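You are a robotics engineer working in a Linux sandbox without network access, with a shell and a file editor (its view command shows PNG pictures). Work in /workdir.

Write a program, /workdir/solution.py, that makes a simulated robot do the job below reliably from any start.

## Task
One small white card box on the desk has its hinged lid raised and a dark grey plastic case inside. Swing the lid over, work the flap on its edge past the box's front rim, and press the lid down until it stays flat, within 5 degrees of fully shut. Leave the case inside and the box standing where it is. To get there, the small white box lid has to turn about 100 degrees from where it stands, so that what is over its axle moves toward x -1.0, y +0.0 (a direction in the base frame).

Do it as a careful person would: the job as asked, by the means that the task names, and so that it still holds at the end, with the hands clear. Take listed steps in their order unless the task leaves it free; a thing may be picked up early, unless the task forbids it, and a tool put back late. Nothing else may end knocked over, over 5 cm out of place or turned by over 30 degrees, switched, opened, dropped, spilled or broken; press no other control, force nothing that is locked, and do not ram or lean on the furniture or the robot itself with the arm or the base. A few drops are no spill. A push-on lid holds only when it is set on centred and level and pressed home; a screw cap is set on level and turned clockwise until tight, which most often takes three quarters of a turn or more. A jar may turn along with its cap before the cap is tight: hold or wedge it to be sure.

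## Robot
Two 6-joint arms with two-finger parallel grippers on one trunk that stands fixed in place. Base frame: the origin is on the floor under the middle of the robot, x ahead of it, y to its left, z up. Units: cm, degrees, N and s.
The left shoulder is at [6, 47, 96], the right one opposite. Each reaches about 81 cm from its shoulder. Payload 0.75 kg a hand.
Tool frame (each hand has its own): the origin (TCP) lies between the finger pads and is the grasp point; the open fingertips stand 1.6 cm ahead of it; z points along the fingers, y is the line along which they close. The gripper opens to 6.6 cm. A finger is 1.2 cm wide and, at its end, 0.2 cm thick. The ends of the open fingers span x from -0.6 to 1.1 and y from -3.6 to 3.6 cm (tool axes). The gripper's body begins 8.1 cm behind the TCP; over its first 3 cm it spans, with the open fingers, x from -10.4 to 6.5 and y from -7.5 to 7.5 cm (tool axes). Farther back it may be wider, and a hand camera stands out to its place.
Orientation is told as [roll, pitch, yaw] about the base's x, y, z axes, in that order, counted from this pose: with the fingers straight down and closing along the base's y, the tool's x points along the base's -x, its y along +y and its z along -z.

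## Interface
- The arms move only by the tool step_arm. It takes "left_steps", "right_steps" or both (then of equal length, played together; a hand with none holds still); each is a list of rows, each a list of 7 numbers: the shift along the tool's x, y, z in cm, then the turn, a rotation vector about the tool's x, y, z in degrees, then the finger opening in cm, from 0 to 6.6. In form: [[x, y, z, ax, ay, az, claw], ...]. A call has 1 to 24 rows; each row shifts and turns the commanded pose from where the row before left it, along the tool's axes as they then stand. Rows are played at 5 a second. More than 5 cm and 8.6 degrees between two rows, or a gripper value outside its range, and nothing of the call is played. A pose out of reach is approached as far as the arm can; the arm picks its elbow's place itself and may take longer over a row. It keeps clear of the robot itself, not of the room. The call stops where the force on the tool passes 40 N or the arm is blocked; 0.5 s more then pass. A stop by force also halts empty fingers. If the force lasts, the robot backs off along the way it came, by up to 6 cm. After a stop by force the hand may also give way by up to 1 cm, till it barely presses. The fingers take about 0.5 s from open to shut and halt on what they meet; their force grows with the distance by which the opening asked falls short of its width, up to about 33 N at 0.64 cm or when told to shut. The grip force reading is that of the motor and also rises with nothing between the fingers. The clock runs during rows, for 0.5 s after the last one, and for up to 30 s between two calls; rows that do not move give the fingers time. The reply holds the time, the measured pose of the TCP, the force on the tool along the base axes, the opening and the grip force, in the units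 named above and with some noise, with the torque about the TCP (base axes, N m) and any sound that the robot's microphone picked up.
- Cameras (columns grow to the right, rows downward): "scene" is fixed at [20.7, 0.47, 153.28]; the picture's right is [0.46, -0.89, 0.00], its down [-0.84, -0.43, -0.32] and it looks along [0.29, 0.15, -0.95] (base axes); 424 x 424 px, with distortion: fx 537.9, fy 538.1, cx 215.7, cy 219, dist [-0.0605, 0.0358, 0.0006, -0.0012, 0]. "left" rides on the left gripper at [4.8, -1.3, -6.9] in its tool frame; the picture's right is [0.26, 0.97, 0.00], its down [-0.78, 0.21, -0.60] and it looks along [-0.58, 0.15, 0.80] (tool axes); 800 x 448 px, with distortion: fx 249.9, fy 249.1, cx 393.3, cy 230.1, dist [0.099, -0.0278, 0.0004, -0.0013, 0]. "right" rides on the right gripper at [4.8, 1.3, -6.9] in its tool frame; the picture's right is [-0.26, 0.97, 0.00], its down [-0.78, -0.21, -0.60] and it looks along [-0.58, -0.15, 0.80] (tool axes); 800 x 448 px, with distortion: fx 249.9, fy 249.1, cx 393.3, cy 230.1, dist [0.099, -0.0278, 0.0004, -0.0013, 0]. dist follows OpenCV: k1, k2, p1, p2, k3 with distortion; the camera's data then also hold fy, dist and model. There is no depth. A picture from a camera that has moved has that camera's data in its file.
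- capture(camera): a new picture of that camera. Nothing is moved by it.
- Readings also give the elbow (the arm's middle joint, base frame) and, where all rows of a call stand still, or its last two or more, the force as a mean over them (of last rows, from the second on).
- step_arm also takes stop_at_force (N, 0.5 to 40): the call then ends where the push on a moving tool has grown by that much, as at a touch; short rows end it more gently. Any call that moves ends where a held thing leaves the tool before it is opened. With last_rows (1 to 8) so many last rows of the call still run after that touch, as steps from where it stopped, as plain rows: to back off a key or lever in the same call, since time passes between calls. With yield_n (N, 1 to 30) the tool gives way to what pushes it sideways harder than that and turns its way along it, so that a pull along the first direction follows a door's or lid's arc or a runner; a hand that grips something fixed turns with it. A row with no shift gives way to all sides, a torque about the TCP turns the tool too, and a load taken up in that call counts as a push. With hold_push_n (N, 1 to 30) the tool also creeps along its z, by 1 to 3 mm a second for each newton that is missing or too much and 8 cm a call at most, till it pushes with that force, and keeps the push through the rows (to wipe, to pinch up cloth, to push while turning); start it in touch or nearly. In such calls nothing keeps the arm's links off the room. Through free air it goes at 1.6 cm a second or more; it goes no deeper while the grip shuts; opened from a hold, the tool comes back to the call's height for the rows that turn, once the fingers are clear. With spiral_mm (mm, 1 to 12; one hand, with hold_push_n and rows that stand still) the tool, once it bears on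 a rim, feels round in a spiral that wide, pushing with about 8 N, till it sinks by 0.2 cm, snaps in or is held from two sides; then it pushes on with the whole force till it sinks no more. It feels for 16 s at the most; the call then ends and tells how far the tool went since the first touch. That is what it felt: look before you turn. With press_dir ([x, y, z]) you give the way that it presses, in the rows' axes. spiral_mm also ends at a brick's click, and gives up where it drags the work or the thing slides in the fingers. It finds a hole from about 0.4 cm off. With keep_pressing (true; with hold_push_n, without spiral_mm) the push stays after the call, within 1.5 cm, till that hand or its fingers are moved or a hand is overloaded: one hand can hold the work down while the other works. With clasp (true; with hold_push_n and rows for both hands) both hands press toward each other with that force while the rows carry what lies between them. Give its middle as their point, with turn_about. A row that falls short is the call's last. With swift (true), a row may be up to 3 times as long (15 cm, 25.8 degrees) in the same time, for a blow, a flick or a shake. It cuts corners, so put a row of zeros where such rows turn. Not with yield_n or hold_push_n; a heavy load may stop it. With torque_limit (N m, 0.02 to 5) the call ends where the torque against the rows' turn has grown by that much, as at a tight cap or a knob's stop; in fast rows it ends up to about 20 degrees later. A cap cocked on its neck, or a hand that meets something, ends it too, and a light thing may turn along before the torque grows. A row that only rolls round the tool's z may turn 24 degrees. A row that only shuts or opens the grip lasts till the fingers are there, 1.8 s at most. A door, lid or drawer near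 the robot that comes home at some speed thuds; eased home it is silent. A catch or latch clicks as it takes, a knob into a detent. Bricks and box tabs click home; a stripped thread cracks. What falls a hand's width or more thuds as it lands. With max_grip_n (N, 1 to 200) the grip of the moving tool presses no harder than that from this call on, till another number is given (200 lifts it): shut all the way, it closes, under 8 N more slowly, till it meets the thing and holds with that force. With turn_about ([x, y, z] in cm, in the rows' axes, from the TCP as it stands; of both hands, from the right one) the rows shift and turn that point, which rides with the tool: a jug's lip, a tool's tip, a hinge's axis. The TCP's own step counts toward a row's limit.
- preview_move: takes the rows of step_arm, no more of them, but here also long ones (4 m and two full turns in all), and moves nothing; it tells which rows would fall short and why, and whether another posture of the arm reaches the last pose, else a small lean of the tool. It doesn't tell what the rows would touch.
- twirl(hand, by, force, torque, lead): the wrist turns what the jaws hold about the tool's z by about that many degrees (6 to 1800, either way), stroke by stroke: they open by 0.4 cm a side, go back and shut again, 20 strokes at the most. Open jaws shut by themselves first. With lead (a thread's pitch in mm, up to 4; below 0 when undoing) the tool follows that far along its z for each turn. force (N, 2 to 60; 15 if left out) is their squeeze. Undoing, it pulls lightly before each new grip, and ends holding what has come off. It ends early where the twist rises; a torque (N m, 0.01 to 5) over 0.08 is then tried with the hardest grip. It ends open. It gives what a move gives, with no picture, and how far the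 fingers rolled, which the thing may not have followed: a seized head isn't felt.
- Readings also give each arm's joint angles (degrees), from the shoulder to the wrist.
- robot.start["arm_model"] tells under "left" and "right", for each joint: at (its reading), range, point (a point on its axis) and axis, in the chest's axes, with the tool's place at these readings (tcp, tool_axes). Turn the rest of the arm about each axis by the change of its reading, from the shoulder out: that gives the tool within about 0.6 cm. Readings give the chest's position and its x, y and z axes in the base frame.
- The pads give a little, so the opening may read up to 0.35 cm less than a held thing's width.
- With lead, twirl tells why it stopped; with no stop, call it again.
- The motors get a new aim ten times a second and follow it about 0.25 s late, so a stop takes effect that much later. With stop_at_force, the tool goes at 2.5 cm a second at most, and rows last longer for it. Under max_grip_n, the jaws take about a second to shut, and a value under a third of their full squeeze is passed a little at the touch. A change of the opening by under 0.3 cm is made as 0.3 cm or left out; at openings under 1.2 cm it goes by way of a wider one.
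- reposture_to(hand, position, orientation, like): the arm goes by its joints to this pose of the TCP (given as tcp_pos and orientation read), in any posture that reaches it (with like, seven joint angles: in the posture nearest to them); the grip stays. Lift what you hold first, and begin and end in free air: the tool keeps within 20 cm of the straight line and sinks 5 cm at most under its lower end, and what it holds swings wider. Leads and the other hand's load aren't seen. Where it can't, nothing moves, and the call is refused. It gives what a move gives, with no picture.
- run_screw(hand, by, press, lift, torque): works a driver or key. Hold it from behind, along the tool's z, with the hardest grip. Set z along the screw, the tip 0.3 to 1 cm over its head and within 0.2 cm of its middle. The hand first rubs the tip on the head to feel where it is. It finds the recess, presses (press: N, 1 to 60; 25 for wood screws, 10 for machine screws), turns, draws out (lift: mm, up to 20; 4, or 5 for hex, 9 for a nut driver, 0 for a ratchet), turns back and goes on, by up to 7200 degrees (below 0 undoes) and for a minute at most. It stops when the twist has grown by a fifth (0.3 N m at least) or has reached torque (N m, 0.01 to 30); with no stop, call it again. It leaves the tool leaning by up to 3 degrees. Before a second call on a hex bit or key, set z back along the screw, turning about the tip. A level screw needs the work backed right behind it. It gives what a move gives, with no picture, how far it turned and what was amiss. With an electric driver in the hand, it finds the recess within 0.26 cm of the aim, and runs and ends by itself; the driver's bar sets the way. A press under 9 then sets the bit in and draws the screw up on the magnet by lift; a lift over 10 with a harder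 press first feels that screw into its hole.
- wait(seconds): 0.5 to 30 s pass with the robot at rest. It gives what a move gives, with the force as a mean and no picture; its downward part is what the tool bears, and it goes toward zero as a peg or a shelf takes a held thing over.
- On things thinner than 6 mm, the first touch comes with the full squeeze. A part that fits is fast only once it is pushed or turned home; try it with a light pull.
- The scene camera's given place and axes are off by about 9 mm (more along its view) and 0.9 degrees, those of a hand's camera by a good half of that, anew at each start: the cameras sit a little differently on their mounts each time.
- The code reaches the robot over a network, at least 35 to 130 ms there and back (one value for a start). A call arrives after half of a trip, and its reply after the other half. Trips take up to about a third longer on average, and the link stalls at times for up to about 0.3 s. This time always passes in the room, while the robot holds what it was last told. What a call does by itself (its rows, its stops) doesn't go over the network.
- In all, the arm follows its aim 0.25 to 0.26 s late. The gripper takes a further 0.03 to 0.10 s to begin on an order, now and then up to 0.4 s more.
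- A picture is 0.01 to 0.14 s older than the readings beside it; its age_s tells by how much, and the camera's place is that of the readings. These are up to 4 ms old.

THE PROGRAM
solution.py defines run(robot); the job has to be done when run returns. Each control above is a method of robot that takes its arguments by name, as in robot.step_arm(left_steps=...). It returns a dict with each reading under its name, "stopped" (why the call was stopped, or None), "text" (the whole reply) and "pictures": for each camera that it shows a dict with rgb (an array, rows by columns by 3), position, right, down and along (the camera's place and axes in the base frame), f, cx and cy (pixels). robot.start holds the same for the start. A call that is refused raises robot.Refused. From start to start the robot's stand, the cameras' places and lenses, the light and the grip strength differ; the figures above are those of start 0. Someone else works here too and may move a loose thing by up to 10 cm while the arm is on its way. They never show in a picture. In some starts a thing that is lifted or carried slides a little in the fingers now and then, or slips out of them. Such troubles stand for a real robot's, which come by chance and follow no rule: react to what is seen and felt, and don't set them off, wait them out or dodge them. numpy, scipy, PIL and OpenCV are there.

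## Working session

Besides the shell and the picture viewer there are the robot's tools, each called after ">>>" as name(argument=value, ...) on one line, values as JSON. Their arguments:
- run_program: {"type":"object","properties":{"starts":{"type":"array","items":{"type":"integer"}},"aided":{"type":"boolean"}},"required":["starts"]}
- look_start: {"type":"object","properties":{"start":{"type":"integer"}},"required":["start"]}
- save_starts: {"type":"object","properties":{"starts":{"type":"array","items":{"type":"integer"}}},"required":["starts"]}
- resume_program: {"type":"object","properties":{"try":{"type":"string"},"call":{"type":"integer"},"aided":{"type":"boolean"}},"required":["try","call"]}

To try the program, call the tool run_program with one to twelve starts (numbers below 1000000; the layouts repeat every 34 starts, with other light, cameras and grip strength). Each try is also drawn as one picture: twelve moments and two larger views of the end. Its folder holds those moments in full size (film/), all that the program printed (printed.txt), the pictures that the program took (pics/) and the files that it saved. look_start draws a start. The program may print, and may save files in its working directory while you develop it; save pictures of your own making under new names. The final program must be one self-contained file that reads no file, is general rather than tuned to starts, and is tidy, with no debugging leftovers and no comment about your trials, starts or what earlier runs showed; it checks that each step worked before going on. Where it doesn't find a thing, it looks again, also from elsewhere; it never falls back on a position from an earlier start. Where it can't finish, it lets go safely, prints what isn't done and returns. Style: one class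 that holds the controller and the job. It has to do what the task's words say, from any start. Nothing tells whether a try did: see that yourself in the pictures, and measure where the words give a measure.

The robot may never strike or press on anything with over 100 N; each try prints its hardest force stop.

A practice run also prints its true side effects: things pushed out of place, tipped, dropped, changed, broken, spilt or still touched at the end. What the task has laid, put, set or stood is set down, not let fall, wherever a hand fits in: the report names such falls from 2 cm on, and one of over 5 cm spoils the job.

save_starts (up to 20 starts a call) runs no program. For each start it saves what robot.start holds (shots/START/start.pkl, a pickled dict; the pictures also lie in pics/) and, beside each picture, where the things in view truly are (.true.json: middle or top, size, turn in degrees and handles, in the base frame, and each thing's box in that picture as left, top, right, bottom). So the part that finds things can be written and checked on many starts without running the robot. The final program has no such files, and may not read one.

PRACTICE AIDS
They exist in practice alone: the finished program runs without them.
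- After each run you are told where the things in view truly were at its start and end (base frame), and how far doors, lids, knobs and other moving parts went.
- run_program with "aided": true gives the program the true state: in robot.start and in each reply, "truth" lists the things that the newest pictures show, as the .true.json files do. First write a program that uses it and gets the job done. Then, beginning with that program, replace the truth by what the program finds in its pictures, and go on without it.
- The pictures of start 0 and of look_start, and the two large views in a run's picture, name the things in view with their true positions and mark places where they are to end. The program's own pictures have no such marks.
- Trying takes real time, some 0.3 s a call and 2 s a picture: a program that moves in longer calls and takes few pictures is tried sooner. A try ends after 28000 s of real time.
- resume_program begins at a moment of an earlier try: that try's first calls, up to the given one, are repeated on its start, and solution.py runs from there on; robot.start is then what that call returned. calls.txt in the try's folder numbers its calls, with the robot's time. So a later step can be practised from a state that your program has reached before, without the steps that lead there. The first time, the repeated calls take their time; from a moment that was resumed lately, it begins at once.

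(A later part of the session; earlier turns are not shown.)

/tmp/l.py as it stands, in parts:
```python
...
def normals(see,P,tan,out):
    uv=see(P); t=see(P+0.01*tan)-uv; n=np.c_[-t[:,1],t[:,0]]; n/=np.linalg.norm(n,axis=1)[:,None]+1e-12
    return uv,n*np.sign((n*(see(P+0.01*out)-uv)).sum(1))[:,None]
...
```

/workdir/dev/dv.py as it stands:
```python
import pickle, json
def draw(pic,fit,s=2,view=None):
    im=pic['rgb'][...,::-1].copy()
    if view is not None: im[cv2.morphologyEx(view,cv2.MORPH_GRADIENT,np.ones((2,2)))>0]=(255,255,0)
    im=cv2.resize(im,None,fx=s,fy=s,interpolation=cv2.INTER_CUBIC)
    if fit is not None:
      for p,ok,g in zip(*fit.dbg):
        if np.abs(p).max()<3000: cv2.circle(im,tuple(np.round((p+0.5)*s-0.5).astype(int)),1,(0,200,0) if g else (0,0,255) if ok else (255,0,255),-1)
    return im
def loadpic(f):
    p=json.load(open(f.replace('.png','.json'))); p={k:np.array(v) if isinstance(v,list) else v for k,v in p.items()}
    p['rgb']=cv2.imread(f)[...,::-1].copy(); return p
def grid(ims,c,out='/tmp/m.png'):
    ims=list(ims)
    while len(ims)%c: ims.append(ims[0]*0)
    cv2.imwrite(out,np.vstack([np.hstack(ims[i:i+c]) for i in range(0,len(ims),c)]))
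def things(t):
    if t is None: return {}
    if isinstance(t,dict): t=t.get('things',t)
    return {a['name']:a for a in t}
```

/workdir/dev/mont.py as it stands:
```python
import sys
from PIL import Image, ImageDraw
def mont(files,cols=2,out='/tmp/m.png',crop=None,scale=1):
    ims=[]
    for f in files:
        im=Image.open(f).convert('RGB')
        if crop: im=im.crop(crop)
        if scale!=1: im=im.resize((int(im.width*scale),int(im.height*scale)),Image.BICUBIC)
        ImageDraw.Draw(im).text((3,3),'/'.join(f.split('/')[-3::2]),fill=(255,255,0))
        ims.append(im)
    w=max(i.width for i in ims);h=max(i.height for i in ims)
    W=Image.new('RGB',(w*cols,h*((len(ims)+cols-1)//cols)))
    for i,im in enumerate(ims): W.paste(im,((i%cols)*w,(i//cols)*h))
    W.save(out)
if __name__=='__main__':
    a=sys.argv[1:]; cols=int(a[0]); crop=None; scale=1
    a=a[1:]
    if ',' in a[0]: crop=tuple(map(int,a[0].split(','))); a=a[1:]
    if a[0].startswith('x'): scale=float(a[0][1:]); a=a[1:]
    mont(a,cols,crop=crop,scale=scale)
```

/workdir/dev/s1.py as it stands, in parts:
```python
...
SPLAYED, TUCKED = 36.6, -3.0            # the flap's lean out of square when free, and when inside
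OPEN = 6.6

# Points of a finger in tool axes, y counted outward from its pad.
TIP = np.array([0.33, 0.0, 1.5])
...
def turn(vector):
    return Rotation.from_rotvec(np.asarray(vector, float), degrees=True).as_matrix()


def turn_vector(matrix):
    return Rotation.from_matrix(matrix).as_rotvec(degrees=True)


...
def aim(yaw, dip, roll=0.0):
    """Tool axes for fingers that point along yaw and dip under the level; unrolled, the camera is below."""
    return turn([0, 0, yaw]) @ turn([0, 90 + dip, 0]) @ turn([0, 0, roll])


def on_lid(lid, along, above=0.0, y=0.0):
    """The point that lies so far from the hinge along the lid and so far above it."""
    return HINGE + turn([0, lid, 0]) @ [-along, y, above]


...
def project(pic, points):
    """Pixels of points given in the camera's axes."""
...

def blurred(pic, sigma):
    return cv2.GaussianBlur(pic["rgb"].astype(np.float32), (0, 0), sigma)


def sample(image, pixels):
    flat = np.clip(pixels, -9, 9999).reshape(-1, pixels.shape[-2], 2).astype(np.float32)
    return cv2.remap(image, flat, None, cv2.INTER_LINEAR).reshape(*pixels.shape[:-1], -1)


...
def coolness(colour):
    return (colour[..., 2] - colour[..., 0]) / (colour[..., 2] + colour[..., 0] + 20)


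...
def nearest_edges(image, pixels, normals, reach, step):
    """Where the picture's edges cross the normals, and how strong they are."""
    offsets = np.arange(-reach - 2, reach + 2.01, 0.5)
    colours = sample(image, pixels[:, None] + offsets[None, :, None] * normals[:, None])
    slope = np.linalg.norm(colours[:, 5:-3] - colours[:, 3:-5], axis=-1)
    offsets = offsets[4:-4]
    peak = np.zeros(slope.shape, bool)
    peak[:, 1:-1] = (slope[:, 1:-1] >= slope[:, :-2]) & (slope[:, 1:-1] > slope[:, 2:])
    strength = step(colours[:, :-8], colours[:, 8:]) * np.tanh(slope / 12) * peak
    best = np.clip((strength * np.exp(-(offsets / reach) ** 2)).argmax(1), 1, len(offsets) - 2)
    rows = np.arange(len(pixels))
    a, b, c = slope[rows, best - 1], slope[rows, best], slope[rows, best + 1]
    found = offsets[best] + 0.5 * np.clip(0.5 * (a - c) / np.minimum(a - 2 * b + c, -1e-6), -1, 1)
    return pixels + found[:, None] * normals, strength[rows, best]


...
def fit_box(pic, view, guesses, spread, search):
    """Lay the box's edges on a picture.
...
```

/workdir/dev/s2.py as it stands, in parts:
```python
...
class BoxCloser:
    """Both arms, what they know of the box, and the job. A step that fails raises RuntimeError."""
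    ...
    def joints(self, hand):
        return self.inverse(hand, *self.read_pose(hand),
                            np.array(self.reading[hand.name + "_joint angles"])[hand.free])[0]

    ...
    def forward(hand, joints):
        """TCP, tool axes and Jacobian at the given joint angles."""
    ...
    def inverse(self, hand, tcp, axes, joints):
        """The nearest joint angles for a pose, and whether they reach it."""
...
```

View /tmp/m.png

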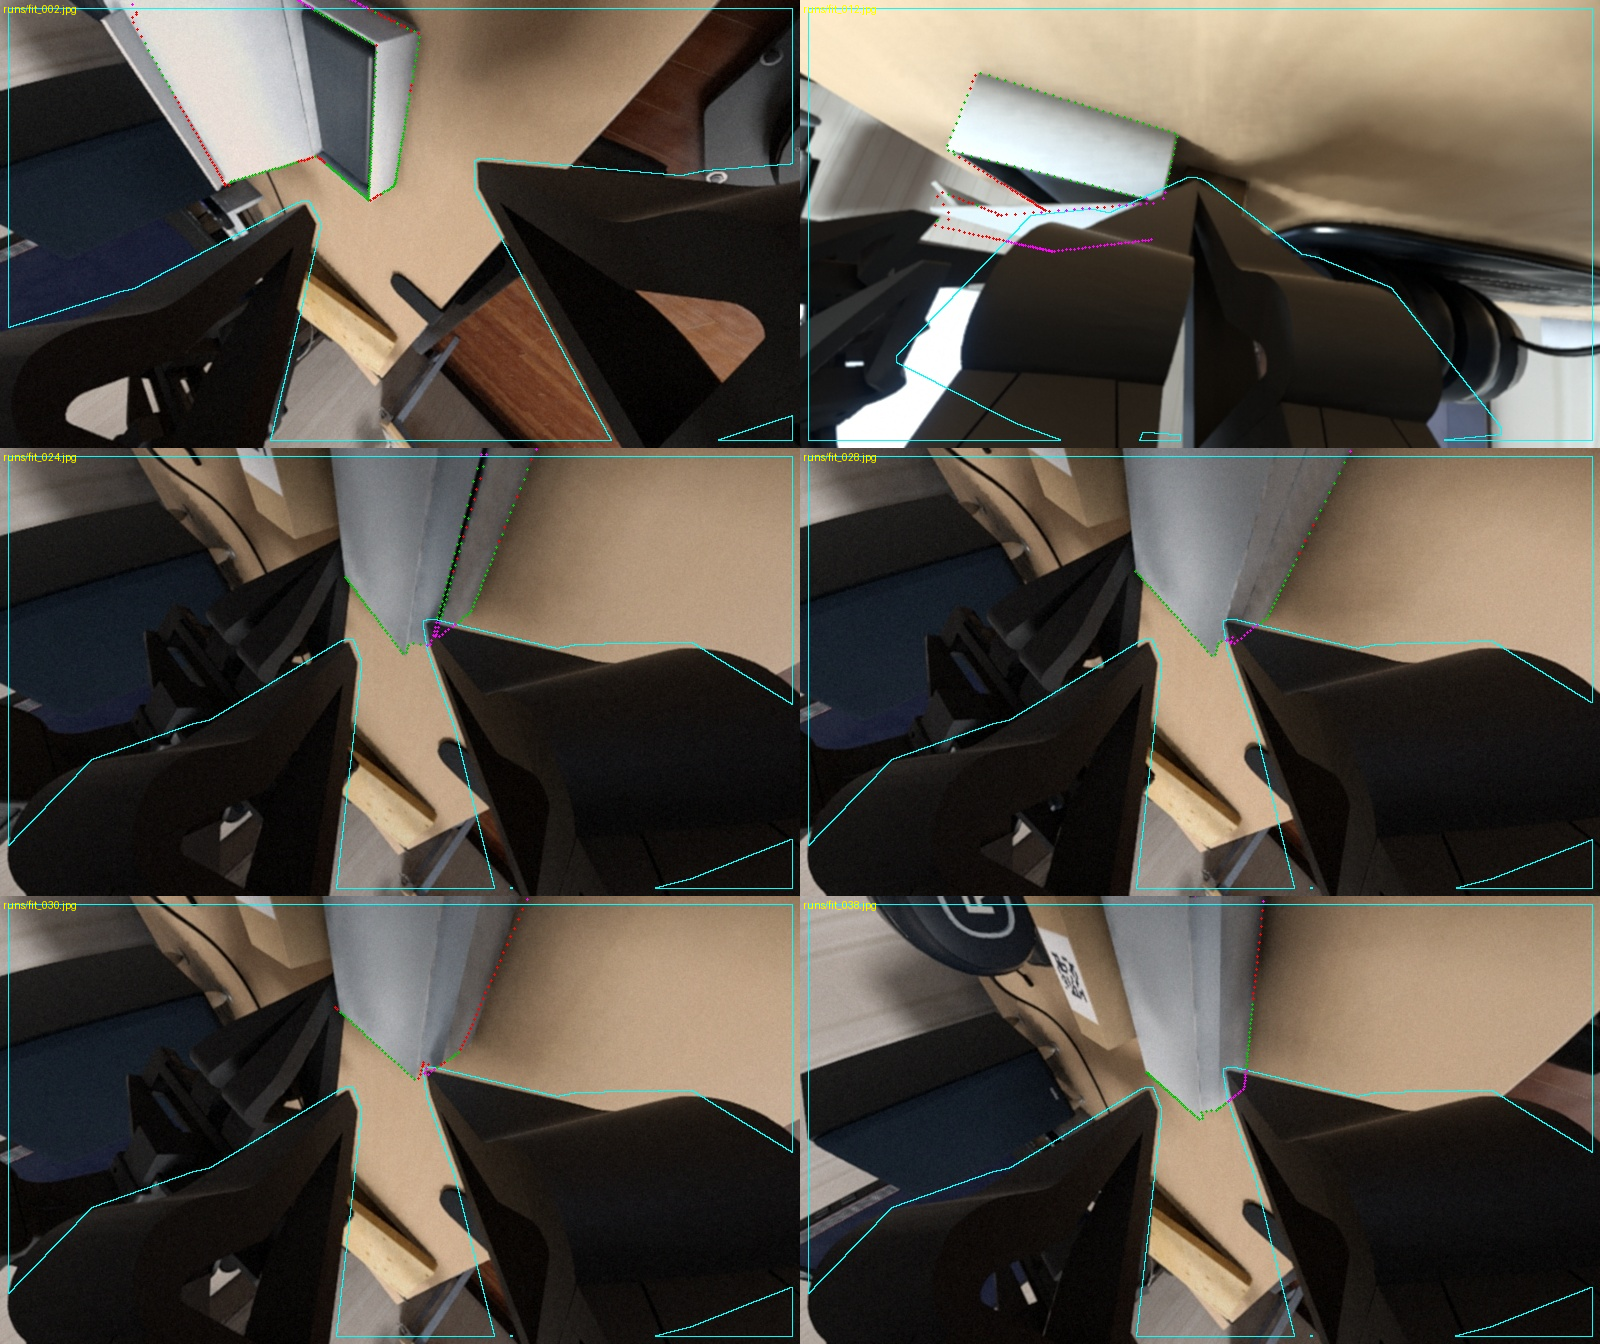

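```bash
cd /workdir && cat > dev/j1.py <<'EOF'
import json,sys,numpy as np
np.set_printoptions(precision=2,suppress=True,linewidth=200)
for l in open(sys.argv[1]):
    d=json.loads(l)
    if d['h']!=sys.argv[2]: continue
    j0,j,o=map(np.array,(d['j0'],d['j'],d['o']))
    f=lambda v:' '.join('%6.2f'%x for x in v)
    print('%5.1f %-8s'%(d['t'],d['stage'][:8]),'move',f((j-j0)),'| lag',f(j-o),'| sh up/dn %.2f %.2f el %.2f %.2f'%(d['up'][1],d['dn'][1],d['up'][2],d['dn'][2]))
EOF
python3 dev/j1.py runs/015_start2/joints.jsonl right | head -32; python3 dev/j1.py runs/015_start2/joints.jsonl left | head -16; cat dev/r1.py; python3 - <<'EOF'
import pickle
s=pickle.load(open('/workdir/shots/0/start.pkl','rb'))
print(s['arm_model']['right']['range'], s['arm_model']['right']['at'])
EOF
```

```text
  5.1 take_pos move  10.43  16.20   9.68 -20.81 -44.24 -91.53 | lag   0.12  -0.53  -0.71   0.25   0.70   0.15 | sh up/dn -0.68 1.45 el -0.38 0.38
 10.5 take_pos move   3.62   3.90  15.43 -63.95 -14.79  65.33 | lag  -0.20  -0.72  -0.62   1.27  -0.33  -1.03 | sh up/dn -0.59 1.45 el -0.48 0.38
 34.8 tuck_fla move  -0.97  11.92 -21.35  16.54   2.18 -17.35 | lag   0.03  -0.47   0.23   0.27   0.24  -0.31 | sh up/dn -0.67 1.45 el -0.52 0.38
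 36.7 tuck_fla move  -0.28   5.40  -8.17   3.85   0.57  -4.82 | lag   0.11  -0.44   0.38  -0.62   0.15   0.59 | sh up/dn -0.55 1.45 el -0.52 0.34
 37.8 tuck_fla move  -0.76   0.88  -1.73   1.29  -0.69  -1.97 | lag   0.05  -0.60   0.70  -0.81   0.08   0.82 | sh up/dn -0.49 1.45 el -0.52 0.35
 39.5 tuck_fla move  -0.31   1.00  -1.43   0.69   0.17  -0.94 | lag   0.03  -0.38   0.38  -0.58  -0.12   0.63 | sh up/dn -0.56 1.45 el -0.52 0.45
 40.7 tuck_fla move  -0.01   0.45  -0.65   0.53   0.22  -0.56 | lag   0.19  -0.42   0.31  -0.21   0.18   0.36 | sh up/dn -0.56 1.45 el -0.52 0.45
 42.3 tuck_fla move   0.06   0.83  -1.25   0.67   0.16  -0.79 | lag   0.45  -0.37   0.10   0.04   0.71   0.19 | sh up/dn -0.56 1.45 el -0.52 0.45
 43.9 tuck_fla move  -0.15   0.62  -1.18   1.14  -0.63  -1.41 | lag   0.28  -0.41   0.36  -0.04   0.08   0.17 | sh up/dn -0.56 1.45 el -0.52 0.45
 45.7 tuck_fla move   0.06   0.83  -1.68   1.45   1.08  -1.66 | lag   0.19  -0.33   0.42  -0.09  -0.11   0.15 | sh up/dn -0.56 1.45 el -0.52 0.45
 47.1 tuck_fla move   0.09   0.78  -1.10   0.46   0.29  -0.40 | lag   0.30  -0.26   0.07   0.31   0.17  -0.18 | sh up/dn -0.56 1.45 el -0.52 0.45
 48.5 tuck_fla move   0.04   0.44  -0.82   0.39  -0.00  -0.55 | lag   0.29  -0.52   0.33   0.15  -0.04  -0.13 | sh up/dn -0.56 1.45 el -0.52 0.45
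 50.8 tuck_fla move   0.78  -1.52   3.02  -1.54   0.26   2.26 | lag  -0.12   2.22  -0.57  -0.29  -0.14   0.20 | sh up/dn -0.56 1.45 el -0.52 0.45
 52.7 press_li move  -1.09  -3.70   4.74  -3.03   3.13   7.29 | lag   0.26  -0.49   0.29   0.42   0.72   0.04 | sh up/dn -0.56 1.81 el -0.54 0.45
 55.0 press_li move   0.16   1.26   0.29  -2.52  -0.72   2.50 | lag  -0.07  -0.41  -0.55  -0.25   0.46   0.12 | sh up/dn -0.52 1.81 el -0.54 0.40
 56.6 press_li move   0.02   0.31  -0.34  -0.20  -0.23   0.32 | lag  -0.05  -0.43   0.12  -0.14   0.27   0.06 | sh up/dn -0.52 1.81 el -0.54 0.40
 59.1 press_li move  -0.11   0.04   0.15   0.11  -0.04  -0.36 | lag   0.17  -0.39  -0.82   0.33   0.23  -0.67 | sh up/dn -0.52 1.81 el -0.54 0.40
 60.9 press_li move   0.17  -2.06   1.93   0.04   0.19   0.03 | lag  -0.18   2.05  -0.38  -0.73  -0.36   0.48 | sh up/dn -0.52 1.81 el -0.54 0.40
 62.7 return_t move   4.19 -12.45  21.38 -11.70   0.23  17.58 | lag  -0.29   1.78  -0.60   0.07  -0.34  -0.39 | sh up/dn -0.52 1.96 el -0.49 0.40
 70.9 lift_lid move  -0.32  11.59 -19.48  10.88   2.19 -13.18 | lag   0.05  -0.57   0.47  -0.48  -0.18   0.48 | sh up/dn -0.52 1.85 el -0.52 0.40
 73.6 lift_lid move  -2.23   5.72  -4.45  -1.76  -1.95   0.72 | lag   0.17  -0.31  -0.10   0.53   0.73  -0.30 | sh up/dn -0.55 1.85 el -0.52 0.42
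 79.0 lift_lid move  -1.29  -4.09   0.95   4.27   0.25  -6.20 | lag  -0.03   2.03  -0.57   0.07  -0.23   0.01 | sh up/dn -0.41 1.85 el -0.52 0.27
 80.7 lift_lid move   1.91  -2.38   4.06  -1.86   0.90   3.66 | lag  -0.20   2.17  -1.04   0.73   0.22  -0.72 | sh up/dn -0.41 1.96 el -0.54 0.27
 82.7 lift_lid move   2.01 -10.05  17.30 -10.06  -1.14  13.75 | lag  -0.23   1.90  -0.90   0.40   0.53  -0.37 | sh up/dn -0.41 2.08 el -0.69 0.27
 84.7 withdraw move   3.69  -7.91   6.80   2.49   2.80   0.04 | lag  -0.20   1.76  -0.41  -1.04  -0.03   1.06 | sh up/dn -0.41 1.98 el -0.75 0.27
 89.3 withdraw move -20.05 -18.96 -22.80  74.95  49.32  26.22 | lag   0.11   1.22   0.86  -0.05  -0.45  -0.27 | sh up/dn -0.41 1.85 el -0.65 0.27
103.0 take_pos move  12.58  22.43   2.66 -23.54 -40.70 -80.77 | lag  -0.12  -0.71  -0.25  -0.24   0.35   0.85 | sh up/dn -0.41 1.49 el -0.65 0.45
108.2 take_pos move   4.20   4.66  13.13 -51.65 -11.58  52.45 | lag  -0.37  -0.67  -0.73   0.79  -0.25  -0.75 | sh up/dn -0.59 1.49 el -0.53 0.45
112.3 withdraw move   3.66  -7.50   6.50   2.66   2.86  -0.23 | lag  -0.22   1.68  -0.45  -0.84  -0.11   0.80 | sh up/dn -0.63 1.49 el -0.59 0.45
116.9 withdraw move -20.55 -19.60 -22.02  73.02  49.00  27.95 | lag   0.02   1.02   1.08  -0.20  -0.78  -0.35 | sh up/dn -0.63 1.60 el -0.55 0.45
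  8.8 take_pos move  -8.37   7.18  22.63  26.91 -44.55 -105.97 | lag   0.20  -0.75  -0.26  -0.26   0.38   0.45 | sh up/dn -0.68 1.45 el -0.38 0.38
 12.7 take_pos move  -2.37  14.70  -6.03  37.65  -0.89 -44.18 | lag   0.20  -0.72   0.37  -0.24  -0.32   0.24 | sh up/dn -0.72 1.45 el -0.34 0.38
 17.5 swing_li move  -3.19  13.21 -24.59 -12.63   9.96  12.00 | lag   0.24  -0.76   0.89   0.64  -0.41  -0.23 | sh up/dn -0.72 1.45 el -0.34 0.38
 19.4 swing_li move   4.51   5.73 -12.13  -4.05   1.38   9.37 | lag  -0.24  -0.42   0.36   0.44   0.02  -0.42 | sh up/dn -0.75 1.45 el -0.34 0.53
 23.6 swing_li move   4.83  -8.68  21.46   9.80 -11.24 -10.37 | lag  -0.11  -0.39  -0.18  -0.22   0.16   0.15 | sh up/dn -0.55 1.45 el -0.34 0.48
 25.4 swing_li move   0.27   0.69   0.82   2.15  -0.91  -2.29 | lag  -0.18  -0.46  -0.73  -0.61   0.58   0.80 | sh up/dn -0.46 1.45 el -0.29 0.48
 26.6 swing_li move   0.03   0.13   0.15   0.34  -0.22  -0.32 | lag  -0.21  -0.56  -0.54  -0.32   0.50   0.51 | sh up/dn -0.46 1.45 el -0.43 0.48
 27.8 swing_li move  -0.73  -2.35   1.85  -0.91   0.93   0.28 | lag   0.22   1.76  -0.52  -0.03  -0.13  -0.05 | sh up/dn -0.52 1.45 el -0.46 0.48
 29.9 back_box move  -6.24  10.99 -12.75  -2.84   4.71  -1.90 | lag  -0.12  -0.78   0.84   0.03   0.19  -0.08 | sh up/dn -0.52 1.63 el -0.48 0.48
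 31.5 back_box move   2.11   1.61  -3.72  -1.21  -0.22   3.53 | lag  -0.15  -0.66   0.68   0.31  -0.03  -0.48 | sh up/dn -0.68 1.63 el -0.48 0.59
 32.6 back_box move   0.09  -0.18   1.06   0.09  -0.01  -0.04 | lag  -0.22   2.06  -0.67  -0.28   0.63   0.29 | sh up/dn -0.66 1.63 el -0.48 0.61
 64.8 return_t move  -3.26 -17.54  24.88   6.24  -1.48 -11.22 | lag  -0.24   1.92  -0.93  -0.26   0.78   0.38 | sh up/dn -0.66 1.89 el -0.53 0.61
 92.3 withdraw move  -3.84  -7.31   4.10  -3.97   4.05   1.66 | lag   0.21   1.48  -0.44  -0.04  -0.02  -0.06 | sh up/dn -0.66 1.91 el -0.65 0.61
 96.3 withdraw move  15.95 -17.29 -17.92 -57.55  38.23 149.35 | lag  -0.17  -1.04   0.88   0.10  -0.64  -0.39 | sh up/dn -0.66 1.65 el -0.59 0.61
106.7 take_pos move -11.47  10.98  19.99  28.80 -42.09 -117.15 | lag   0.20  -0.80   0.43  -0.09   0.20   0.33 | sh up/dn -0.89 1.65 el -0.59 0.69
110.0 take_pos move  -2.44  15.64  -8.96  30.15   4.05 -35.90 | lag   0.11  -1.00   0.66  -0.41  -0.11   0.31 | sh up/dn -0.84 1.65 el -0.59 0.62
exec(open('/workdir/dev/lib0.py').read()); exec(open('/workdir/dev/kin.py').read()); exec(open('/workdir/dev/s1.py').read())
st=pickle.load(open('/workdir/shots/0/start.pkl','rb'))
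def path(A,q,p,R):
    p0,Ra=A.fk(q); rv=turn_vector(Ra.T@R)
    for k in range(1,11): q,e=A.ik(p0+(p-p0)*k/10,Ra@turn(rv*k/10),q)
    return q,e
for h,off,oris in(('left',[3.8,3.9,1.3],[(-90,45,0),(-90,52,0),(-80,50,0),(-100,45,0)]),('right',[-2.5,3.3,4.5],[(25,45,-90),(30,40,-90),(20,50,-90),(35,45,-90)])):
    A=Arm(st,h); q0=np.array(st[h+'_joint angles'])[A.keep]
    for o in oris:
        print(h,o)
        for b in((50.4,6),(45.4,-4),(45.4,1),(57,6),(50,16),(45,-12),(40,0),(55,-4)):
            R=aim(*o); q,e=path(A,q0,np.r_[b,70.65]+off-R@TIP,R); print('   ',b,q.round(),round(e,2))
[[-175.0, 175.0], [-104.0, 70.0], [0.0, 0.0], [2.0, 178.0], [-175.0, 175.0], [-105.0, 126.0], [-175.0, 175.0]] [43.81, 21.53, 0.0, 82.02, 0.19, 77.23, 43.7]
```

```bash
cd /workdir && cat > dev/j2.py <<'EOF'
import json,sys,numpy as np
np.set_printoptions(precision=2,suppress=True,linewidth=220)
for f in sys.argv[1:]:
  for h in('left','right'):
    D=[d for d in map(json.loads,open(f)) if d['h']==h and d['stage'] not in('withdraw','take_posts')]
    J=np.array([np.array(d['j'])-d['o'] for d in D]); M=np.array([np.array(d['j'])-d['j0'] for d in D])
    out=f'{f[5:16]} {h[0]}'
    for k in range(6):
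        up=J[(M[:,k]>0.5),k]; dn=J[(M[:,k]<-0.5),k]
        out+=' | %5.2f±%.2f %5.2f±%.2f'%(np.median(up),up.std(),np.median(dn),dn.std())
    print(out); print('      sh dn',J[(M[:,1]<-0.1)&(J[:,1]>0),1], 'q',np.array(D[len(D)//3]['j']).round())
EOF
python3 dev/j2.py runs/015_start*/joints.jsonl
cat > dev/r2.py <<'EOF'
import pickle
exec(open('/workdir/dev/s1.py').read()); exec(open('/workdir/dev/s2.py').read())
st=pickle.load(open('/workdir/shots/0/start.pkl','rb'))
s=BoxCloser(SimpleNamespace(start=st))
def path(h,p,R):
    q=s.joints(h); p0,Ra,_=s.forward(h,q); rv=turn_vector(Ra.T@R)
    for k in range(1,11): q,e=s.inverse(h,p0+(p-p0)*k/10,Ra@turn(rv*k/10),q)
    return q,e
if __name__=='__main__':
  for h,off,oris in((s.left,[3.8,3.,1.3],[(-90,48,0),(-80,48,0),(-70,48,0),(-90,40,0)]),(s.right,[-1.8,4.3,4.5],[(25,45,-90),(25,35,-90),(35,45,-90),(35,35,-90),(45,40,-90),(15,35,-90)])):
    for o in oris:
        print(h.name,o)
        for b in((50.4,6),(45.4,-4),(45.4,1),(57,6),(50,16),(45,-12),(40,0),(55,-4)):
            R=aim(*o); q,e=path(h,np.r_[b,70.65]+off-R@TIP,R); print('   ',b,q.round(),e)
EOF
python3 dev/r2.py
```

```text
015_start0/ l | -0.04±0.07  0.14±0.14 | -0.45±0.13  1.76±0.08 | -0.40±0.28  0.30±0.20 | -0.24±0.20 -0.11±0.13 |  0.01±0.15  0.29±0.15 |  0.19±0.17  0.30±0.08
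      sh dn [1.76 1.76 1.95 1.59] q [  29.   46.   83.   59.   42. -103.]
015_start0/ r | -0.42±0.06  0.12±0.00 | -0.29±0.15  2.31±0.13 | -1.11±0.23  0.05±0.36 | -0.42±0.38  0.35±0.60 |  0.12±0.33  0.27±0.01 | -0.79±0.46  0.11±0.39
      sh dn [2.45 2.18] q [ 60.  69.  43. -42.  39. -21.]
015_start1/ l | -0.08±0.07  0.10±0.03 | -0.53±0.13  1.92±0.09 | -0.94±0.12  0.44±0.27 | -0.44±0.20  0.09±0.28 |  0.08±0.31  0.66±0.13 |  0.03±0.34  0.26±0.29
      sh dn [1.83 2.02 2.19] q [ 43.  53.  74.  53.  37. -88.]
015_start1/ r | -0.26±0.00  0.17±0.00 | -0.62±0.21  1.96±0.00 | -0.37±0.00  0.47±0.20 | -0.52±0.46   nan±nan |  0.19±0.00  0.81±0.23 |   nan±nan  0.25±0.47
      sh dn [1.96] q [ 59.  47.  89. -82.  27.  19.]
015_start2/ l | -0.15±0.06  0.05±0.21 | -0.66±0.15  1.76±1.05 | -0.67±0.25  0.76±0.21 | -0.26±0.17  0.31±0.25 | -0.05±0.22  0.58±0.26 | -0.42±0.11  0.27±0.33
      sh dn [1.76 2.06 1.92] q [  38.   47.   84.   60.   38. -100.]
015_start2/ r | -0.21±0.06  0.05±0.11 | -0.41±0.10  2.03±0.89 | -0.57±0.40  0.34±0.20 | -0.15±0.34  0.40±0.37 |  0.18±0.29  0.46±0.26 | -0.30±0.31  0.19±0.33
      sh dn [2.22 2.05 1.78 2.03 2.17 1.9 ] q [ 63.  57.  69. -61.  30.  -3.]
015_start3/ l | -0.04±0.04  0.05±0.14 | -0.29±0.13  2.06±0.02 | -0.70±0.11  0.30±0.26 | -0.42±0.33  0.12±0.25 | -0.06±0.41  0.25±0.24 | -0.11±0.24  0.52±0.02
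      sh dn [2.04 2.08 2.18 2.01] q [ 29.  47.  82.  55.  44. -99.]
015_start3/ r | -0.19±0.08  0.08±0.09 | -0.05±0.25  2.27±0.21 | -1.24±0.23 -0.42±0.45 |  0.20±0.40  0.74±0.11 |  0.09±0.32  0.57±0.24 | -1.22±0.09 -0.65±0.38
      sh dn [2.27 2.45 1.95] q [ 63.  59.  63. -58.  31. -10.]
left (-90, 48, 0)
    (50.4, 6) [ 26.  61.  64.  54.  48. -99.] True
    (45.4, -4) [ 38.  63.  59.  52.  42. -87.] True
    (45.4, 1) [ 34.  58.  71.  58.  41. -98.] True
    (57, 6) [ 24.  70.  30.  44.  62. -84.] False
    (50, 16) [  16.   54.   79.   57.   50. -114.] True
    (45, -12) [ 44.  70.  29.  40.  49. -66.] False
    (40, 0) [  38.   52.   84.   67.   35. -106.] True
    (55, -4) [ 33.  70.   2.  35.  77. -58.] False
left (-80, 48, 0)
    (50.4, 6) [ 28.  57.  72.  59.  38. -97.] True
    (45.4, -4) [ 40.  60.  66.  55.  32. -83.] True
    (45.4, 1) [ 36.  55.  78.  64.  31. -97.] True
    (57, 6) [ 25.  70.  44.  46.  49. -82.] False
    (50, 16) [  17.   51.   86.   65.   41. -113.] True
    (45, -12) [ 46.  70.  39.  38.  38. -58.] False
    (40, 0) [  40.   50.   89.   77.   26. -107.] True
    (55, -4) [ 34.  70.  18.  36.  53. -61.] False
left (-70, 48, 0)
    (50.4, 6) [ 30.  55.  78.  65.  28. -95.] True
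    (45.4, -4) [ 42.  57.  72.  57.  22. -76.] True
    (45.4, 1) [ 38.  53.  83.  71.  22. -95.] True
    (57, 6) [ 26.  65.  55.  49.  38. -78.] True
    (50, 16) [  19.   49.   92.   74.   33. -114.] True
    (45, -12) [ 48.  69.  47.  32.  28. -45.] True
    (40, 0) [  43.   48.   93.   90.   18. -111.] True
    (55, -4) [ 36.  70.  34.  35.  40. -55.] False
left (-90, 40, 0)
    (50.4, 6) [  24.   62.   66.   66.   50. -111.] True
    (45.4, -4) [  36.   64.   63.   68.   42. -103.] True
    (45.4, 1) [  32.   59.   74.   73.   43. -113.] True
    (57, 6) [ 22.  70.  35.  55.  60. -94.] False
    (50, 16) [  14.   57.   79.   67.   54. -123.] True
    (45, -12) [ 43.  70.  38.  55.  43. -81.] False
    (40, 0) [  36.   53.   87.   84.   38. -124.] True
    (55, -4) [ 31.  70.  16.  49.  58. -78.] False
right (25, 45, -90)
    (50.4, 6) [ 61.  70.  38. -41.  39. -30.] False
    (45.4, -4) [ 60.  48.  87. -77.  25.  13.] True
    (45.4, 1) [ 63.  55.  72. -62.  29.  -2.] True
    (57, 6) [ 55.  70.   2. -24.  64. -57.] False
    (50, 16) [ 65.  70.   8. -31.  53. -41.] False
    (45, -12) [  55.   40.  106. -108.   22.   41.] True
    (40, 0) [ 68.  50.  83. -71.  31.  12.] True
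    (55, -4) [ 51.  57.  68. -55.  22. -18.] True
right (25, 35, -90)
    (50.4, 6) [ 62.  69.  49. -67.  32.  -3.] True
    (45.4, -4) [  62.   50.   91. -107.   31.   43.] True
    (45.4, 1) [ 65.  56.  77. -91.  31.  27.] True
    (57, 6) [ 57.  70.  34. -54.  32. -21.] False
    (50, 16) [ 67.  67.  25. -51.  40. -21.] False
    (45, -12) [  57.   42.  110. -129.   34.   64.] True
    (40, 0) [ 70.  52.  87. -95.  36.  36.] True
    (55, -4) [ 52.  57.  75. -98.  22.  25.] True
right (35, 45, -90)
    (50.4, 6) [ 58.  67.  47. -36.  28. -40.] True
    (45.4, -4) [ 57.  46.  91. -90.  16.  16.] True
    (45.4, 1) [ 60.  52.  77. -66.  19.  -7.] True
    (57, 6) [ 53.  70.  33. -23.  33. -57.] False
    (50, 16) [ 63.  70.   2. -24.  50. -54.] False
    (45, -12) [  51.   39.  109. -134.   16.   57.] True
    (40, 0) [ 65.  48.  88. -81.  21.  13.] True
    (55, -4) [ 48.  55.  72. -47.  13. -35.] True
right (35, 35, -90)
    (50.4, 6) [ 59.  65.  57. -75.  21.  -1.] True
    (45.4, -4) [  58.   48.   96. -129.   25.   56.] True
    (45.4, 1) [  62.   53.   83. -110.   23.   38.] True
    (57, 6) [ 54.  70.  36. -46.  22. -35.] False
    (50, 16) [ 64.  70.   2. -33.  48. -49.] False
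    (45, -12) [  53.   41.  113. -152.   31.   76.] True
    (40, 0) [  67.   49.   93. -114.   28.   47.] True
    (55, -4) [  49.   55.   79. -124.   14.   43.] True
right (45, 40, -90)
    (50.4, 6) [ 56.  63.  58. -41.  13. -42.] True
    (45.4, -4) [  54.   46.   96. -148.   14.   65.] True
    (45.4, 1) [  58.   51.   84. -113.   11.   32.] True
    (57, 6) [ 51.  70.  34. -12.  22. -75.] False
    (50, 16) [ 62.  70.   2. -18.  46. -67.] False
    (45, -12) [  48.   39.  113. -174.   22.   86.] True
    (40, 0) [  63.   47.   94. -124.   17.   47.] True
    (55, -4) [  45.   54.   77. -162.    1.   72.] True
right (15, 35, -90)
    (50.4, 6) [ 64.  70.  36. -61.  46.  -5.] False
    (45.4, -4) [ 65.  52.  85. -90.  39.  34.] True
    (45.4, 1) [ 67.  59.  69. -78.  41.  21.] True
    (57, 6) [ 59.  70.  12. -49.  48. -24.] False
    (50, 16) [ 68.  68.  17. -52.  52. -15.] False
    (45, -12) [  60.   44.  105. -110.   38.   54.] True
    (40, 0) [ 72.  55.  79. -82.  44.  30.] True
    (55, -4) [ 55.  60.  68. -83.  32.  17.] True
numpy/_core/fromnumeric.py:3860: RuntimeWarning: Mean of empty slice.
  return _methods._mean(a, axis=axis, dtype=dtype,
numpy/_core/_methods.py:144: RuntimeWarning: invalid value encountered in scalar divide
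  ret = ret.dtype.type(ret / rcount)
numpy/_core/_methods.py:222: RuntimeWarning: Degrees of freedom <= 0 for slice
  ret = _var(a, axis=axis, dtype=dtype, out=out, ddof=ddof,
numpy/_core/_methods.py:180: RuntimeWarning: invalid value encountered in divide
  arrmean = um.true_divide(arrmean, div, out=arrmean,
numpy/_core/_methods.py:214: RuntimeWarning: invalid value encountered in scalar divide
  ret = ret.dtype.type(ret / rcount)
```

```bash
cd /workdir && cat > dev/c1.py <<'EOF'
import pickle,glob,sys
exec(open('/workdir/dev/s1.py').read()); exec(open('/workdir/dev/dv.py').read())
np.set_printoptions(precision=2,suppress=True,linewidth=220)
for f in ['runs/015_start1/fit_024.pkl','runs/015_start0/fit_022.pkl','runs/015_start2/fit_015.pkl','runs/015_start3/fit_022.pkl','runs/015_start1/fit_021.pkl','runs/015_start0/fit_019.pkl','runs/015_start2/fit_012.pkl','runs/015_start3/fit_019.pkl']:
    pic,view,g,sp,se,T,cam,stage=pickle.load(open(f,'rb')); view=view.astype(np.float32)
    r=fit_box(pic,view,g,sp,se); im=blurred(pic,2)
    pts={'wall':[-3.1,0,1.2],'wallfoot':[-3.1,0,0.25],'deskfoot':[-3.4,0,0],'desk':[-7,3,0],'lid':on_lid(r.lid,3,0,2)} if cam=='right' else {'wall':[0,4.6,1.2],'wallfoot':[0,4.6,0.2],'deskfoot':[0,4.9,0],'desk':[0,7,0]}
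    print(f[5:],cam,*['%s %s %.2f'%(k,c.round().astype(int),coolness(c)) for k,p in pts.items() for c in [sample(im,project(pic,(np.array([p])-r.eye)@r.axes))[0]]], 'noise %.1f'%(pic['rgb'][20:60,650:750].astype(float)-im[20:60,650:750]).std())
EOF
python3 dev/c1.py; R=runs/015_start; python3 dev/mont.py 2 ${R}2/fit_029.jpg ${R}0/fit_022.jpg ${R}0/fit_025.jpg ${R}3/fit_042.jpg; grep -n -A3 '== survey' runs/015_start2/log.txt | cut -c1-200
```

```text
015_start1/fit_024.pkl right wall [89 84 80] -0.05 wallfoot [77 72 69] -0.05 deskfoot [81 65 50] -0.21 desk [166 140 114] -0.17 lid [135 137 140] 0.02 noise 2.1
015_start0/fit_022.pkl right wall [152 159 161] 0.03 wallfoot [126 133 134] 0.03 deskfoot [130 120 100] -0.12 desk [242 227 199] -0.09 lid [191 210 220] 0.07 noise 1.4
015_start2/fit_015.pkl right wall [134 135 134] -0.00 wallfoot [123 125 128] 0.02 deskfoot [125 113  96] -0.12 desk [232 214 190] -0.10 lid [188 203 215] 0.06 noise 1.9
015_start3/fit_022.pkl right wall [136 142 145] 0.03 wallfoot [118 125 129] 0.04 deskfoot [117 108  92] -0.11 desk [206 194 174] -0.08 lid [165 181 193] 0.07 noise 1.2
015_start1/fit_021.pkl left wall [201 209 209] 0.02 wallfoot [133 134 129] -0.02 deskfoot [179 163 137] -0.13 desk [215 197 167] -0.12 noise 0.7
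015_start0/fit_019.pkl left wall [218 209 200] -0.04 wallfoot [148 137 126] -0.07 deskfoot [199 169 136] -0.18 desk [226 192 156] -0.17 noise 1.5
015_start2/fit_012.pkl left wall [207 215 219] 0.03 wallfoot [144 145 144] -0.00 deskfoot [184 170 147] -0.10 desk [218 202 178] -0.10 noise 0.8
015_start3/fit_019.pkl left wall [189 197 201] 0.03 wallfoot [126 129 129] 0.01 deskfoot [168 156 136] -0.10 desk [190 176 155] -0.09 noise 1.6
10:== survey
11-  #5 r ok  lid 100.1 sp 35 [154  59  41] [188  59  41] at [-9.46 -5.66  7.12] d [ 0.01  0.01 -0.08]  skew [ 1.   0.3 -0.3] TRUE [45.4, 1.0, 71.9] -90.0 lid 99.6 splay 36.6
12-  #6 l ok  lid 98.9 sp 36 [177  62  42] [188  62  43] at [-1.69  9.19  8.49] d [ 0.   -0.07 -0.01]  skew [ 0.9  0.3 -1.8] TRUE [45.4, 1.0, 71.9] -90.0 lid 99.6 splay 36.6
13-== swing_lid
--
65:== survey
66-  #27 r ok  lid 0.4 sp -5 [89 29  0] [91 29  0] at [-8.14 -5.15  6.21] d [ 0.56 -0.75  0.05]  skew [ 1.  -0.2 -6.2] TRUE [45.2, 1.4, 71.9] -95.0 lid -0.0 splay 0.2
67-  #28 l ok  lid -0.5 sp 29 [49 27 36] [55 36 39] at [-1.7   9.49  7.15] d [-0.64 -0.48  0.01]  skew [ 0.7 -0.6 -6.3] TRUE [45.2, 1.4, 71.9] -95.0 lid -0.0 splay 0.2
68-== lift_lid
--
88:== survey
89-  #36 r ok  lid -0.1 sp 31 [83 27  0] [91 29  1] at [-8.7  -4.45  5.75] d [-0.01  0.   -0.04]  skew [ 1.3  0.7 -6.3] TRUE [45.3, 1.4, 71.9] -96.0 lid -0.0 splay nan
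90-  #37 l ok  lid -1.5 sp -3 [101  27   0] [106  28   0] at [-1.57 10.1   7.22] d [ 0.08 -0.2  -0.17]  skew [ 0.   0.9 -8.3] TRUE [45.3, 1.4, 71.9] -96.0 lid -0.0 splay nan
91-== withdraw
```

View /tmp/m.png

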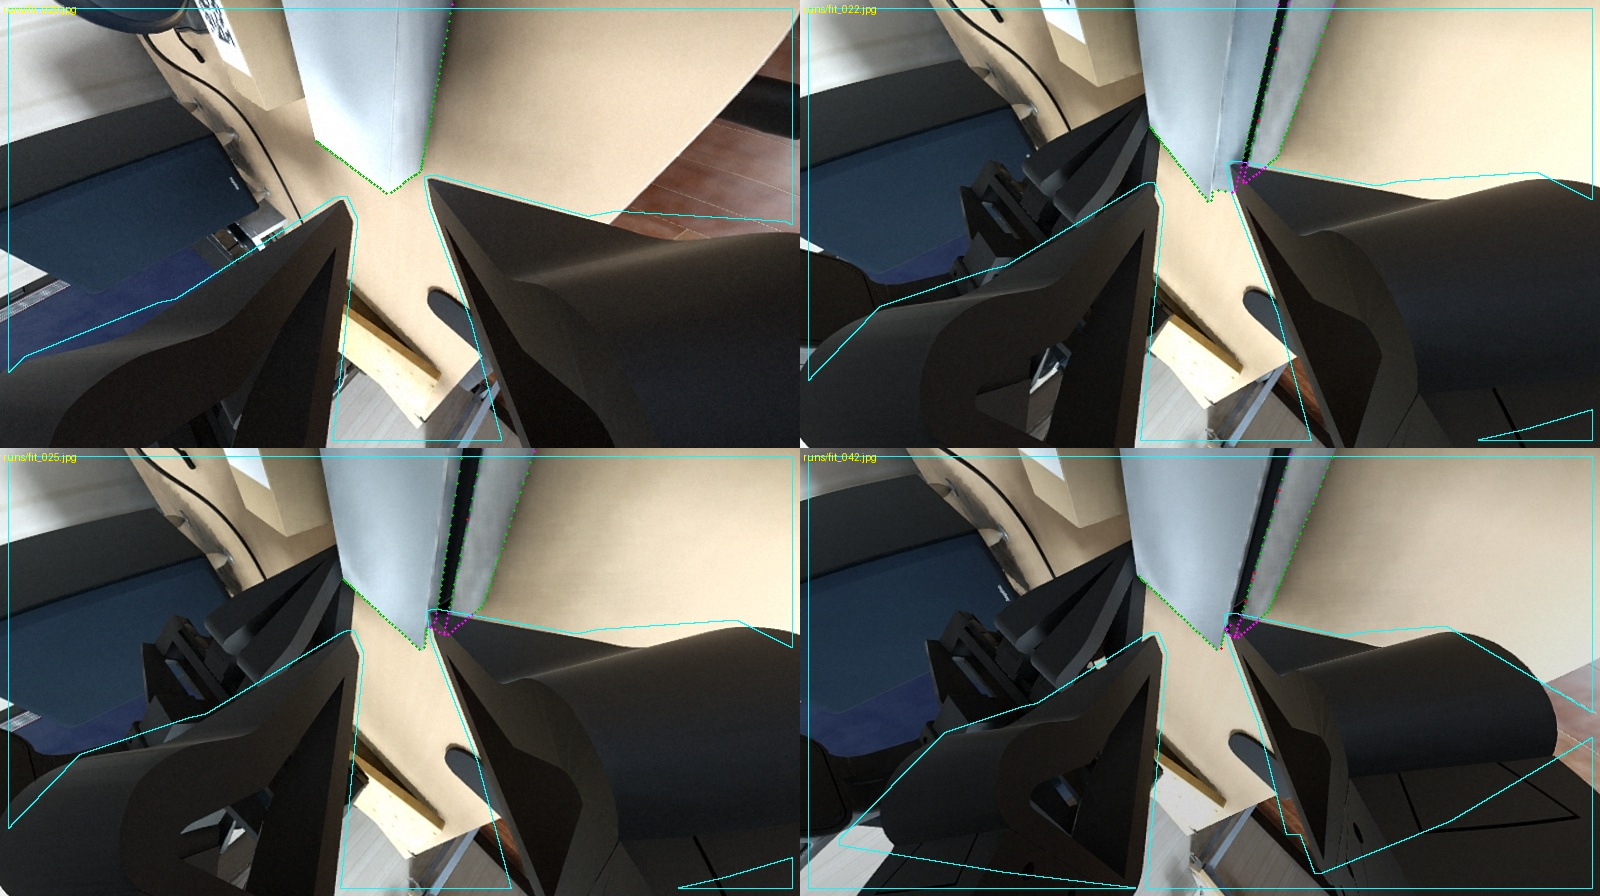

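```bash
cd /workdir && cat > dev/rp2.py <<'EOF'
import pickle,glob,sys,os
from multiprocessing import Pool
exec(open(os.environ.get('S1','/workdir/dev/s1.py')).read()); exec(open('/workdir/dev/dv.py').read())
cv2.setNumThreads(1)
np.set_printoptions(precision=2,suppress=True,linewidth=220)
def one(f):
    pic,view,g,sp,se,T,cam,stage=pickle.load(open(f,'rb'))[:8]; view=view.astype(np.float32)
    r=fit_box(pic,view,g,sp,se)
    return f,cam,stage,se,r.lid,r.splay,T.get('small white box lid',{}).get('now',np.nan),-T.get('small white box tuck flap',{}).get('now',np.nan),r.hits,r.shown,r.eye
if __name__=='__main__':
    fs=sorted(sum([glob.glob(a+'/fit_*.pkl') for a in sys.argv[1:]],[]))
    R=Pool(os.cpu_count()).map(one,fs); pickle.dump(R,open('/tmp/rp2.pkl','wb'))
    for key in sorted({(r[1],r[2]) for r in R}):
        S=[r for r in R if (r[1],r[2])==key and r[3]<50]
        if not S: continue
        el=np.array([r[4]-r[6] for r in S]); es=np.array([r[5]-r[7] for r in S]); sh=np.array([r[8][0]/max(r[9][0],1) for r in S]); al=np.array([r[8].sum()/max(r[9].sum(),1) for r in S])
        print('%-6s %-12s n=%3d lid err %5.2f ± %.2f max %.1f | splay %5.1f ± %.1f max %.0f | tray share mean %.2f min %.2f all min %.2f  minhits %d'%(*key,len(S),np.nanmean(el),np.nanstd(el),np.nanmax(abs(el)),np.nanmean(es),np.nanstd(es),np.nanmax(abs(es)),sh.mean(),sh.min(),al.min(),min(r[8][0] for r in S)),S[int(np.nanargmax(abs(el)))][0][5:-4],S[int(sh.argmin())][0][5:-4])
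EOF
nproc; export OMP_NUM_THREADS=1 OPENBLAS_NUM_THREADS=1; time python3 dev/rp2.py runs/015_start* 2>/dev/null
cp dev/s1.py dev/s1_a.py
python3 - <<'EOF'
s=open('/workdir/dev/s1.py').read()
s=s.replace('''def blurred(pic, sigma):
    return cv2.GaussianBlur(pic["rgb"].astype(np.float32), (0, 0), sigma)
''','''def blurred(pic, sigma):
    """The picture, smoothed, with its brightness and colour cast evened out by the desk's colour."""
    colours = pic["rgb"][::4, ::4].reshape(-1, 3)
    light = colours[np.argsort(colours.sum(1))][int(0.72 * len(colours)):int(0.88 * len(colours))]
    gain = DESK_COLOUR / np.maximum(np.median(light, axis=0), 30)
    return cv2.GaussianBlur((pic["rgb"] * gain).astype(np.float32), (0, 0), sigma)
''')
s=s.replace("OPEN = 6.6\n","OPEN = 6.6\nDESK_COLOUR = np.array([225.0, 206, 180])\n")
s=s.replace('''    colours = sample(image, pixels[:, None] + offsets[None, :, None] * normals[:, None])
''','''    across, along = pixels[:, None] + offsets[None, :, None] * normals[:, None], normals[:, None, ::-1] * [-1, 1]
    colours = np.mean([sample(image, across + k * along) for k in (-2, 0, 2)], axis=0)
''')
open('/workdir/dev/s1.py','w').write(s)
EOF
python3 dev/rp2.py runs/015_start* 2>/dev/null
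```

```text
2
left   back_box     n= 19 lid err  1.55 ± 2.11 max 6.7 | splay   0.1 ± 5.1 max 10 | tray share mean 0.69 min 0.41 all min 0.43  minhits 40 015_start2/fit_012 015_start0/fit_010
left   survey       n= 13 lid err -0.37 ± 0.46 max 1.5 | splay   1.8 ± 8.2 max 28 | tray share mean 0.94 min 0.88 all min 0.86  minhits 46 015_start2/fit_037 015_start0/fit_006
left   swing_lid    n=  4 lid err -0.04 ± 0.42 max 0.5 | splay  -1.9 ± 1.3 max 4 | tray share mean 0.72 min 0.53 all min 0.56  minhits 96 015_start0/fit_007 015_start0/fit_007
left   take_posts   n= 11 lid err -0.32 ± 0.54 max 1.4 | splay  -9.2 ± 13.3 max 37 | tray share mean 0.86 min 0.43 all min 0.65  minhits 32 015_start2/fit_035 015_start1/fit_035
right  lift_lid     n=  8 lid err  0.20 ± 0.15 max 0.4 | splay  10.8 ± 14.6 max 30 | tray share mean 0.85 min 0.47 all min 0.74  minhits 16 015_start2/fit_031 015_start1/fit_039
right  press_lid    n=  8 lid err  0.82 ± 0.20 max 1.2 | splay  -1.7 ± 2.4 max 5 | tray share mean 1.00 min 1.00 all min 0.98  minhits 25 015_start0/fit_034 015_start0/fit_034
right  survey       n= 13 lid err  0.08 ± 0.66 max 2.1 | splay  -8.8 ± 12.2 max 36 | tray share mean 0.88 min 0.72 all min 0.74  minhits 80 015_start1/fit_005 015_start1/fit_036
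right  swing_lid    n= 10 lid err  0.44 ± 0.28 max 1.2 | splay  -4.1 ± 3.5 max 10 | tray share mean 0.92 min 0.73 all min 0.73  minhits 93 015_start1/fit_008 015_start1/fit_008
right  take_posts   n= 11 lid err -0.01 ± 0.94 max 2.8 | splay  -9.2 ± 13.2 max 36 | tray share mean 0.88 min 0.73 all min 0.72  minhits 84 015_start1/fit_002 015_start0/fit_027
right  tuck_flap    n= 39 lid err  0.06 ± 1.16 max 4.8 | splay  -2.6 ± 8.8 max 40 | tray share mean 0.90 min 0.18 all min 0.48  minhits 6 015_start1/fit_031 015_start1/fit_030
left   back_box     n= 19 lid err  1.54 ± 2.11 max 6.7 | splay  -0.4 ± 5.0 max 10 | tray share mean 0.71 min 0.58 all min 0.48  minhits 56 015_start2/fit_012 015_start0/fit_010
left   survey       n= 13 lid err -0.43 ± 0.54 max 1.5 | splay   1.2 ± 8.2 max 28 | tray share mean 0.89 min 0.44 all min 0.62  minhits 46 015_start2/fit_037 015_start2/fit_028
left   swing_lid    n=  4 lid err -0.47 ± 0.66 max 1.4 | splay  -1.9 ± 1.3 max 4 | tray share mean 0.72 min 0.51 all min 0.58  minhits 93 015_start0/fit_007 015_start0/fit_007
left   take_posts   n= 11 lid err -0.38 ± 0.44 max 1.4 | splay  -9.2 ± 13.3 max 37 | tray share mean 0.86 min 0.43 all min 0.66  minhits 32 015_start2/fit_035 015_start1/fit_035
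right  lift_lid     n=  8 lid err  0.21 ± 0.19 max 0.5 | splay  10.6 ± 14.6 max 30 | tray share mean 0.92 min 0.70 all min 0.85  minhits 23 015_start2/fit_031 015_start1/fit_038
right  press_lid    n=  8 lid err  0.84 ± 0.23 max 1.3 | splay  -1.7 ± 2.4 max 5 | tray share mean 1.00 min 1.00 all min 0.98  minhits 25 015_start0/fit_034 015_start0/fit_034
right  survey       n= 13 lid err  0.12 ± 0.60 max 1.9 | splay  -8.6 ± 12.2 max 36 | tray share mean 0.93 min 0.73 all min 0.78  minhits 82 015_start1/fit_005 015_start0/fit_030
right  swing_lid    n= 10 lid err  0.43 ± 0.20 max 0.9 | splay  -3.8 ± 3.2 max 9 | tray share mean 0.97 min 0.83 all min 0.80  minhits 93 015_start1/fit_008 015_start1/fit_008
right  take_posts   n= 11 lid err  0.03 ± 0.91 max 2.7 | splay  -9.2 ± 13.2 max 36 | tray share mean 0.93 min 0.73 all min 0.76  minhits 89 015_start1/fit_002 015_start0/fit_027
right  tuck_flap    n= 39 lid err  0.06 ± 1.13 max 4.7 | splay  -2.4 ± 8.7 max 39 | tray share mean 0.94 min 0.39 all min 0.61  minhits 13 015_start1/fit_031 015_start1/fit_031
real	0m12.040s
user	0m19.785s
sys	0m1.239s
```

```bash
cd /workdir && cat > dev/show.py <<'EOF'
import pickle,glob,sys,os
exec(open(os.environ.get('S1','/workdir/dev/s1.py')).read()); exec(open('/workdir/dev/dv.py').read())
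np.set_printoptions(precision=2,suppress=True,linewidth=220)
ims=[]
for a in sys.argv[1:]:
    run,st,n=a.split(':'); f=f'runs/{int(run):03d}_start{st}/fit_{int(n):03d}.pkl'
    pic,view,g,sp,se,T,cam,stage=pickle.load(open(f,'rb'))[:8]; view=view.astype(np.float32)
    r=fit_box(pic,view,g,sp,se)
    print(a,stage,'lid %.1f splay %.0f'%(r.lid,r.splay),r.hits,r.shown,'true',T.get('small white box lid',{}).get('now'),T.get('small white box tuck flap',{}).get('now'))
    im=draw(pic,r,2,view); x0=int(np.clip(np.median(r.dbg[0][:,0])*2-400,0,800)); im=im[:600,x0:x0+800].copy(); cv2.putText(im,a,(5,20),0,0.7,(0,255,255),2); ims.append(im)
grid(ims,2)
EOF
python3 dev/show.py 15:0:7 15:0:10 15:2:28 15:0:30
```

```text
15:0:7 swing_lid lid 98.2 splay 36 [93. 27.  0.] [181.  27.   0.] true 99.6 -36.6
15:0:10 back_box lid 16.5 splay 42 [56. 18.  2.] [97. 19. 26.] true 17.0 -36.9
15:2:28 survey lid -1.4 splay -3 [46. 62.  0.] [104.  69.   0.] true -0.0 -0.2
15:0:30 survey lid 8.2 splay -21 [99. 53.  1.] [136.  55.   4.] true 7.5 4.7
```

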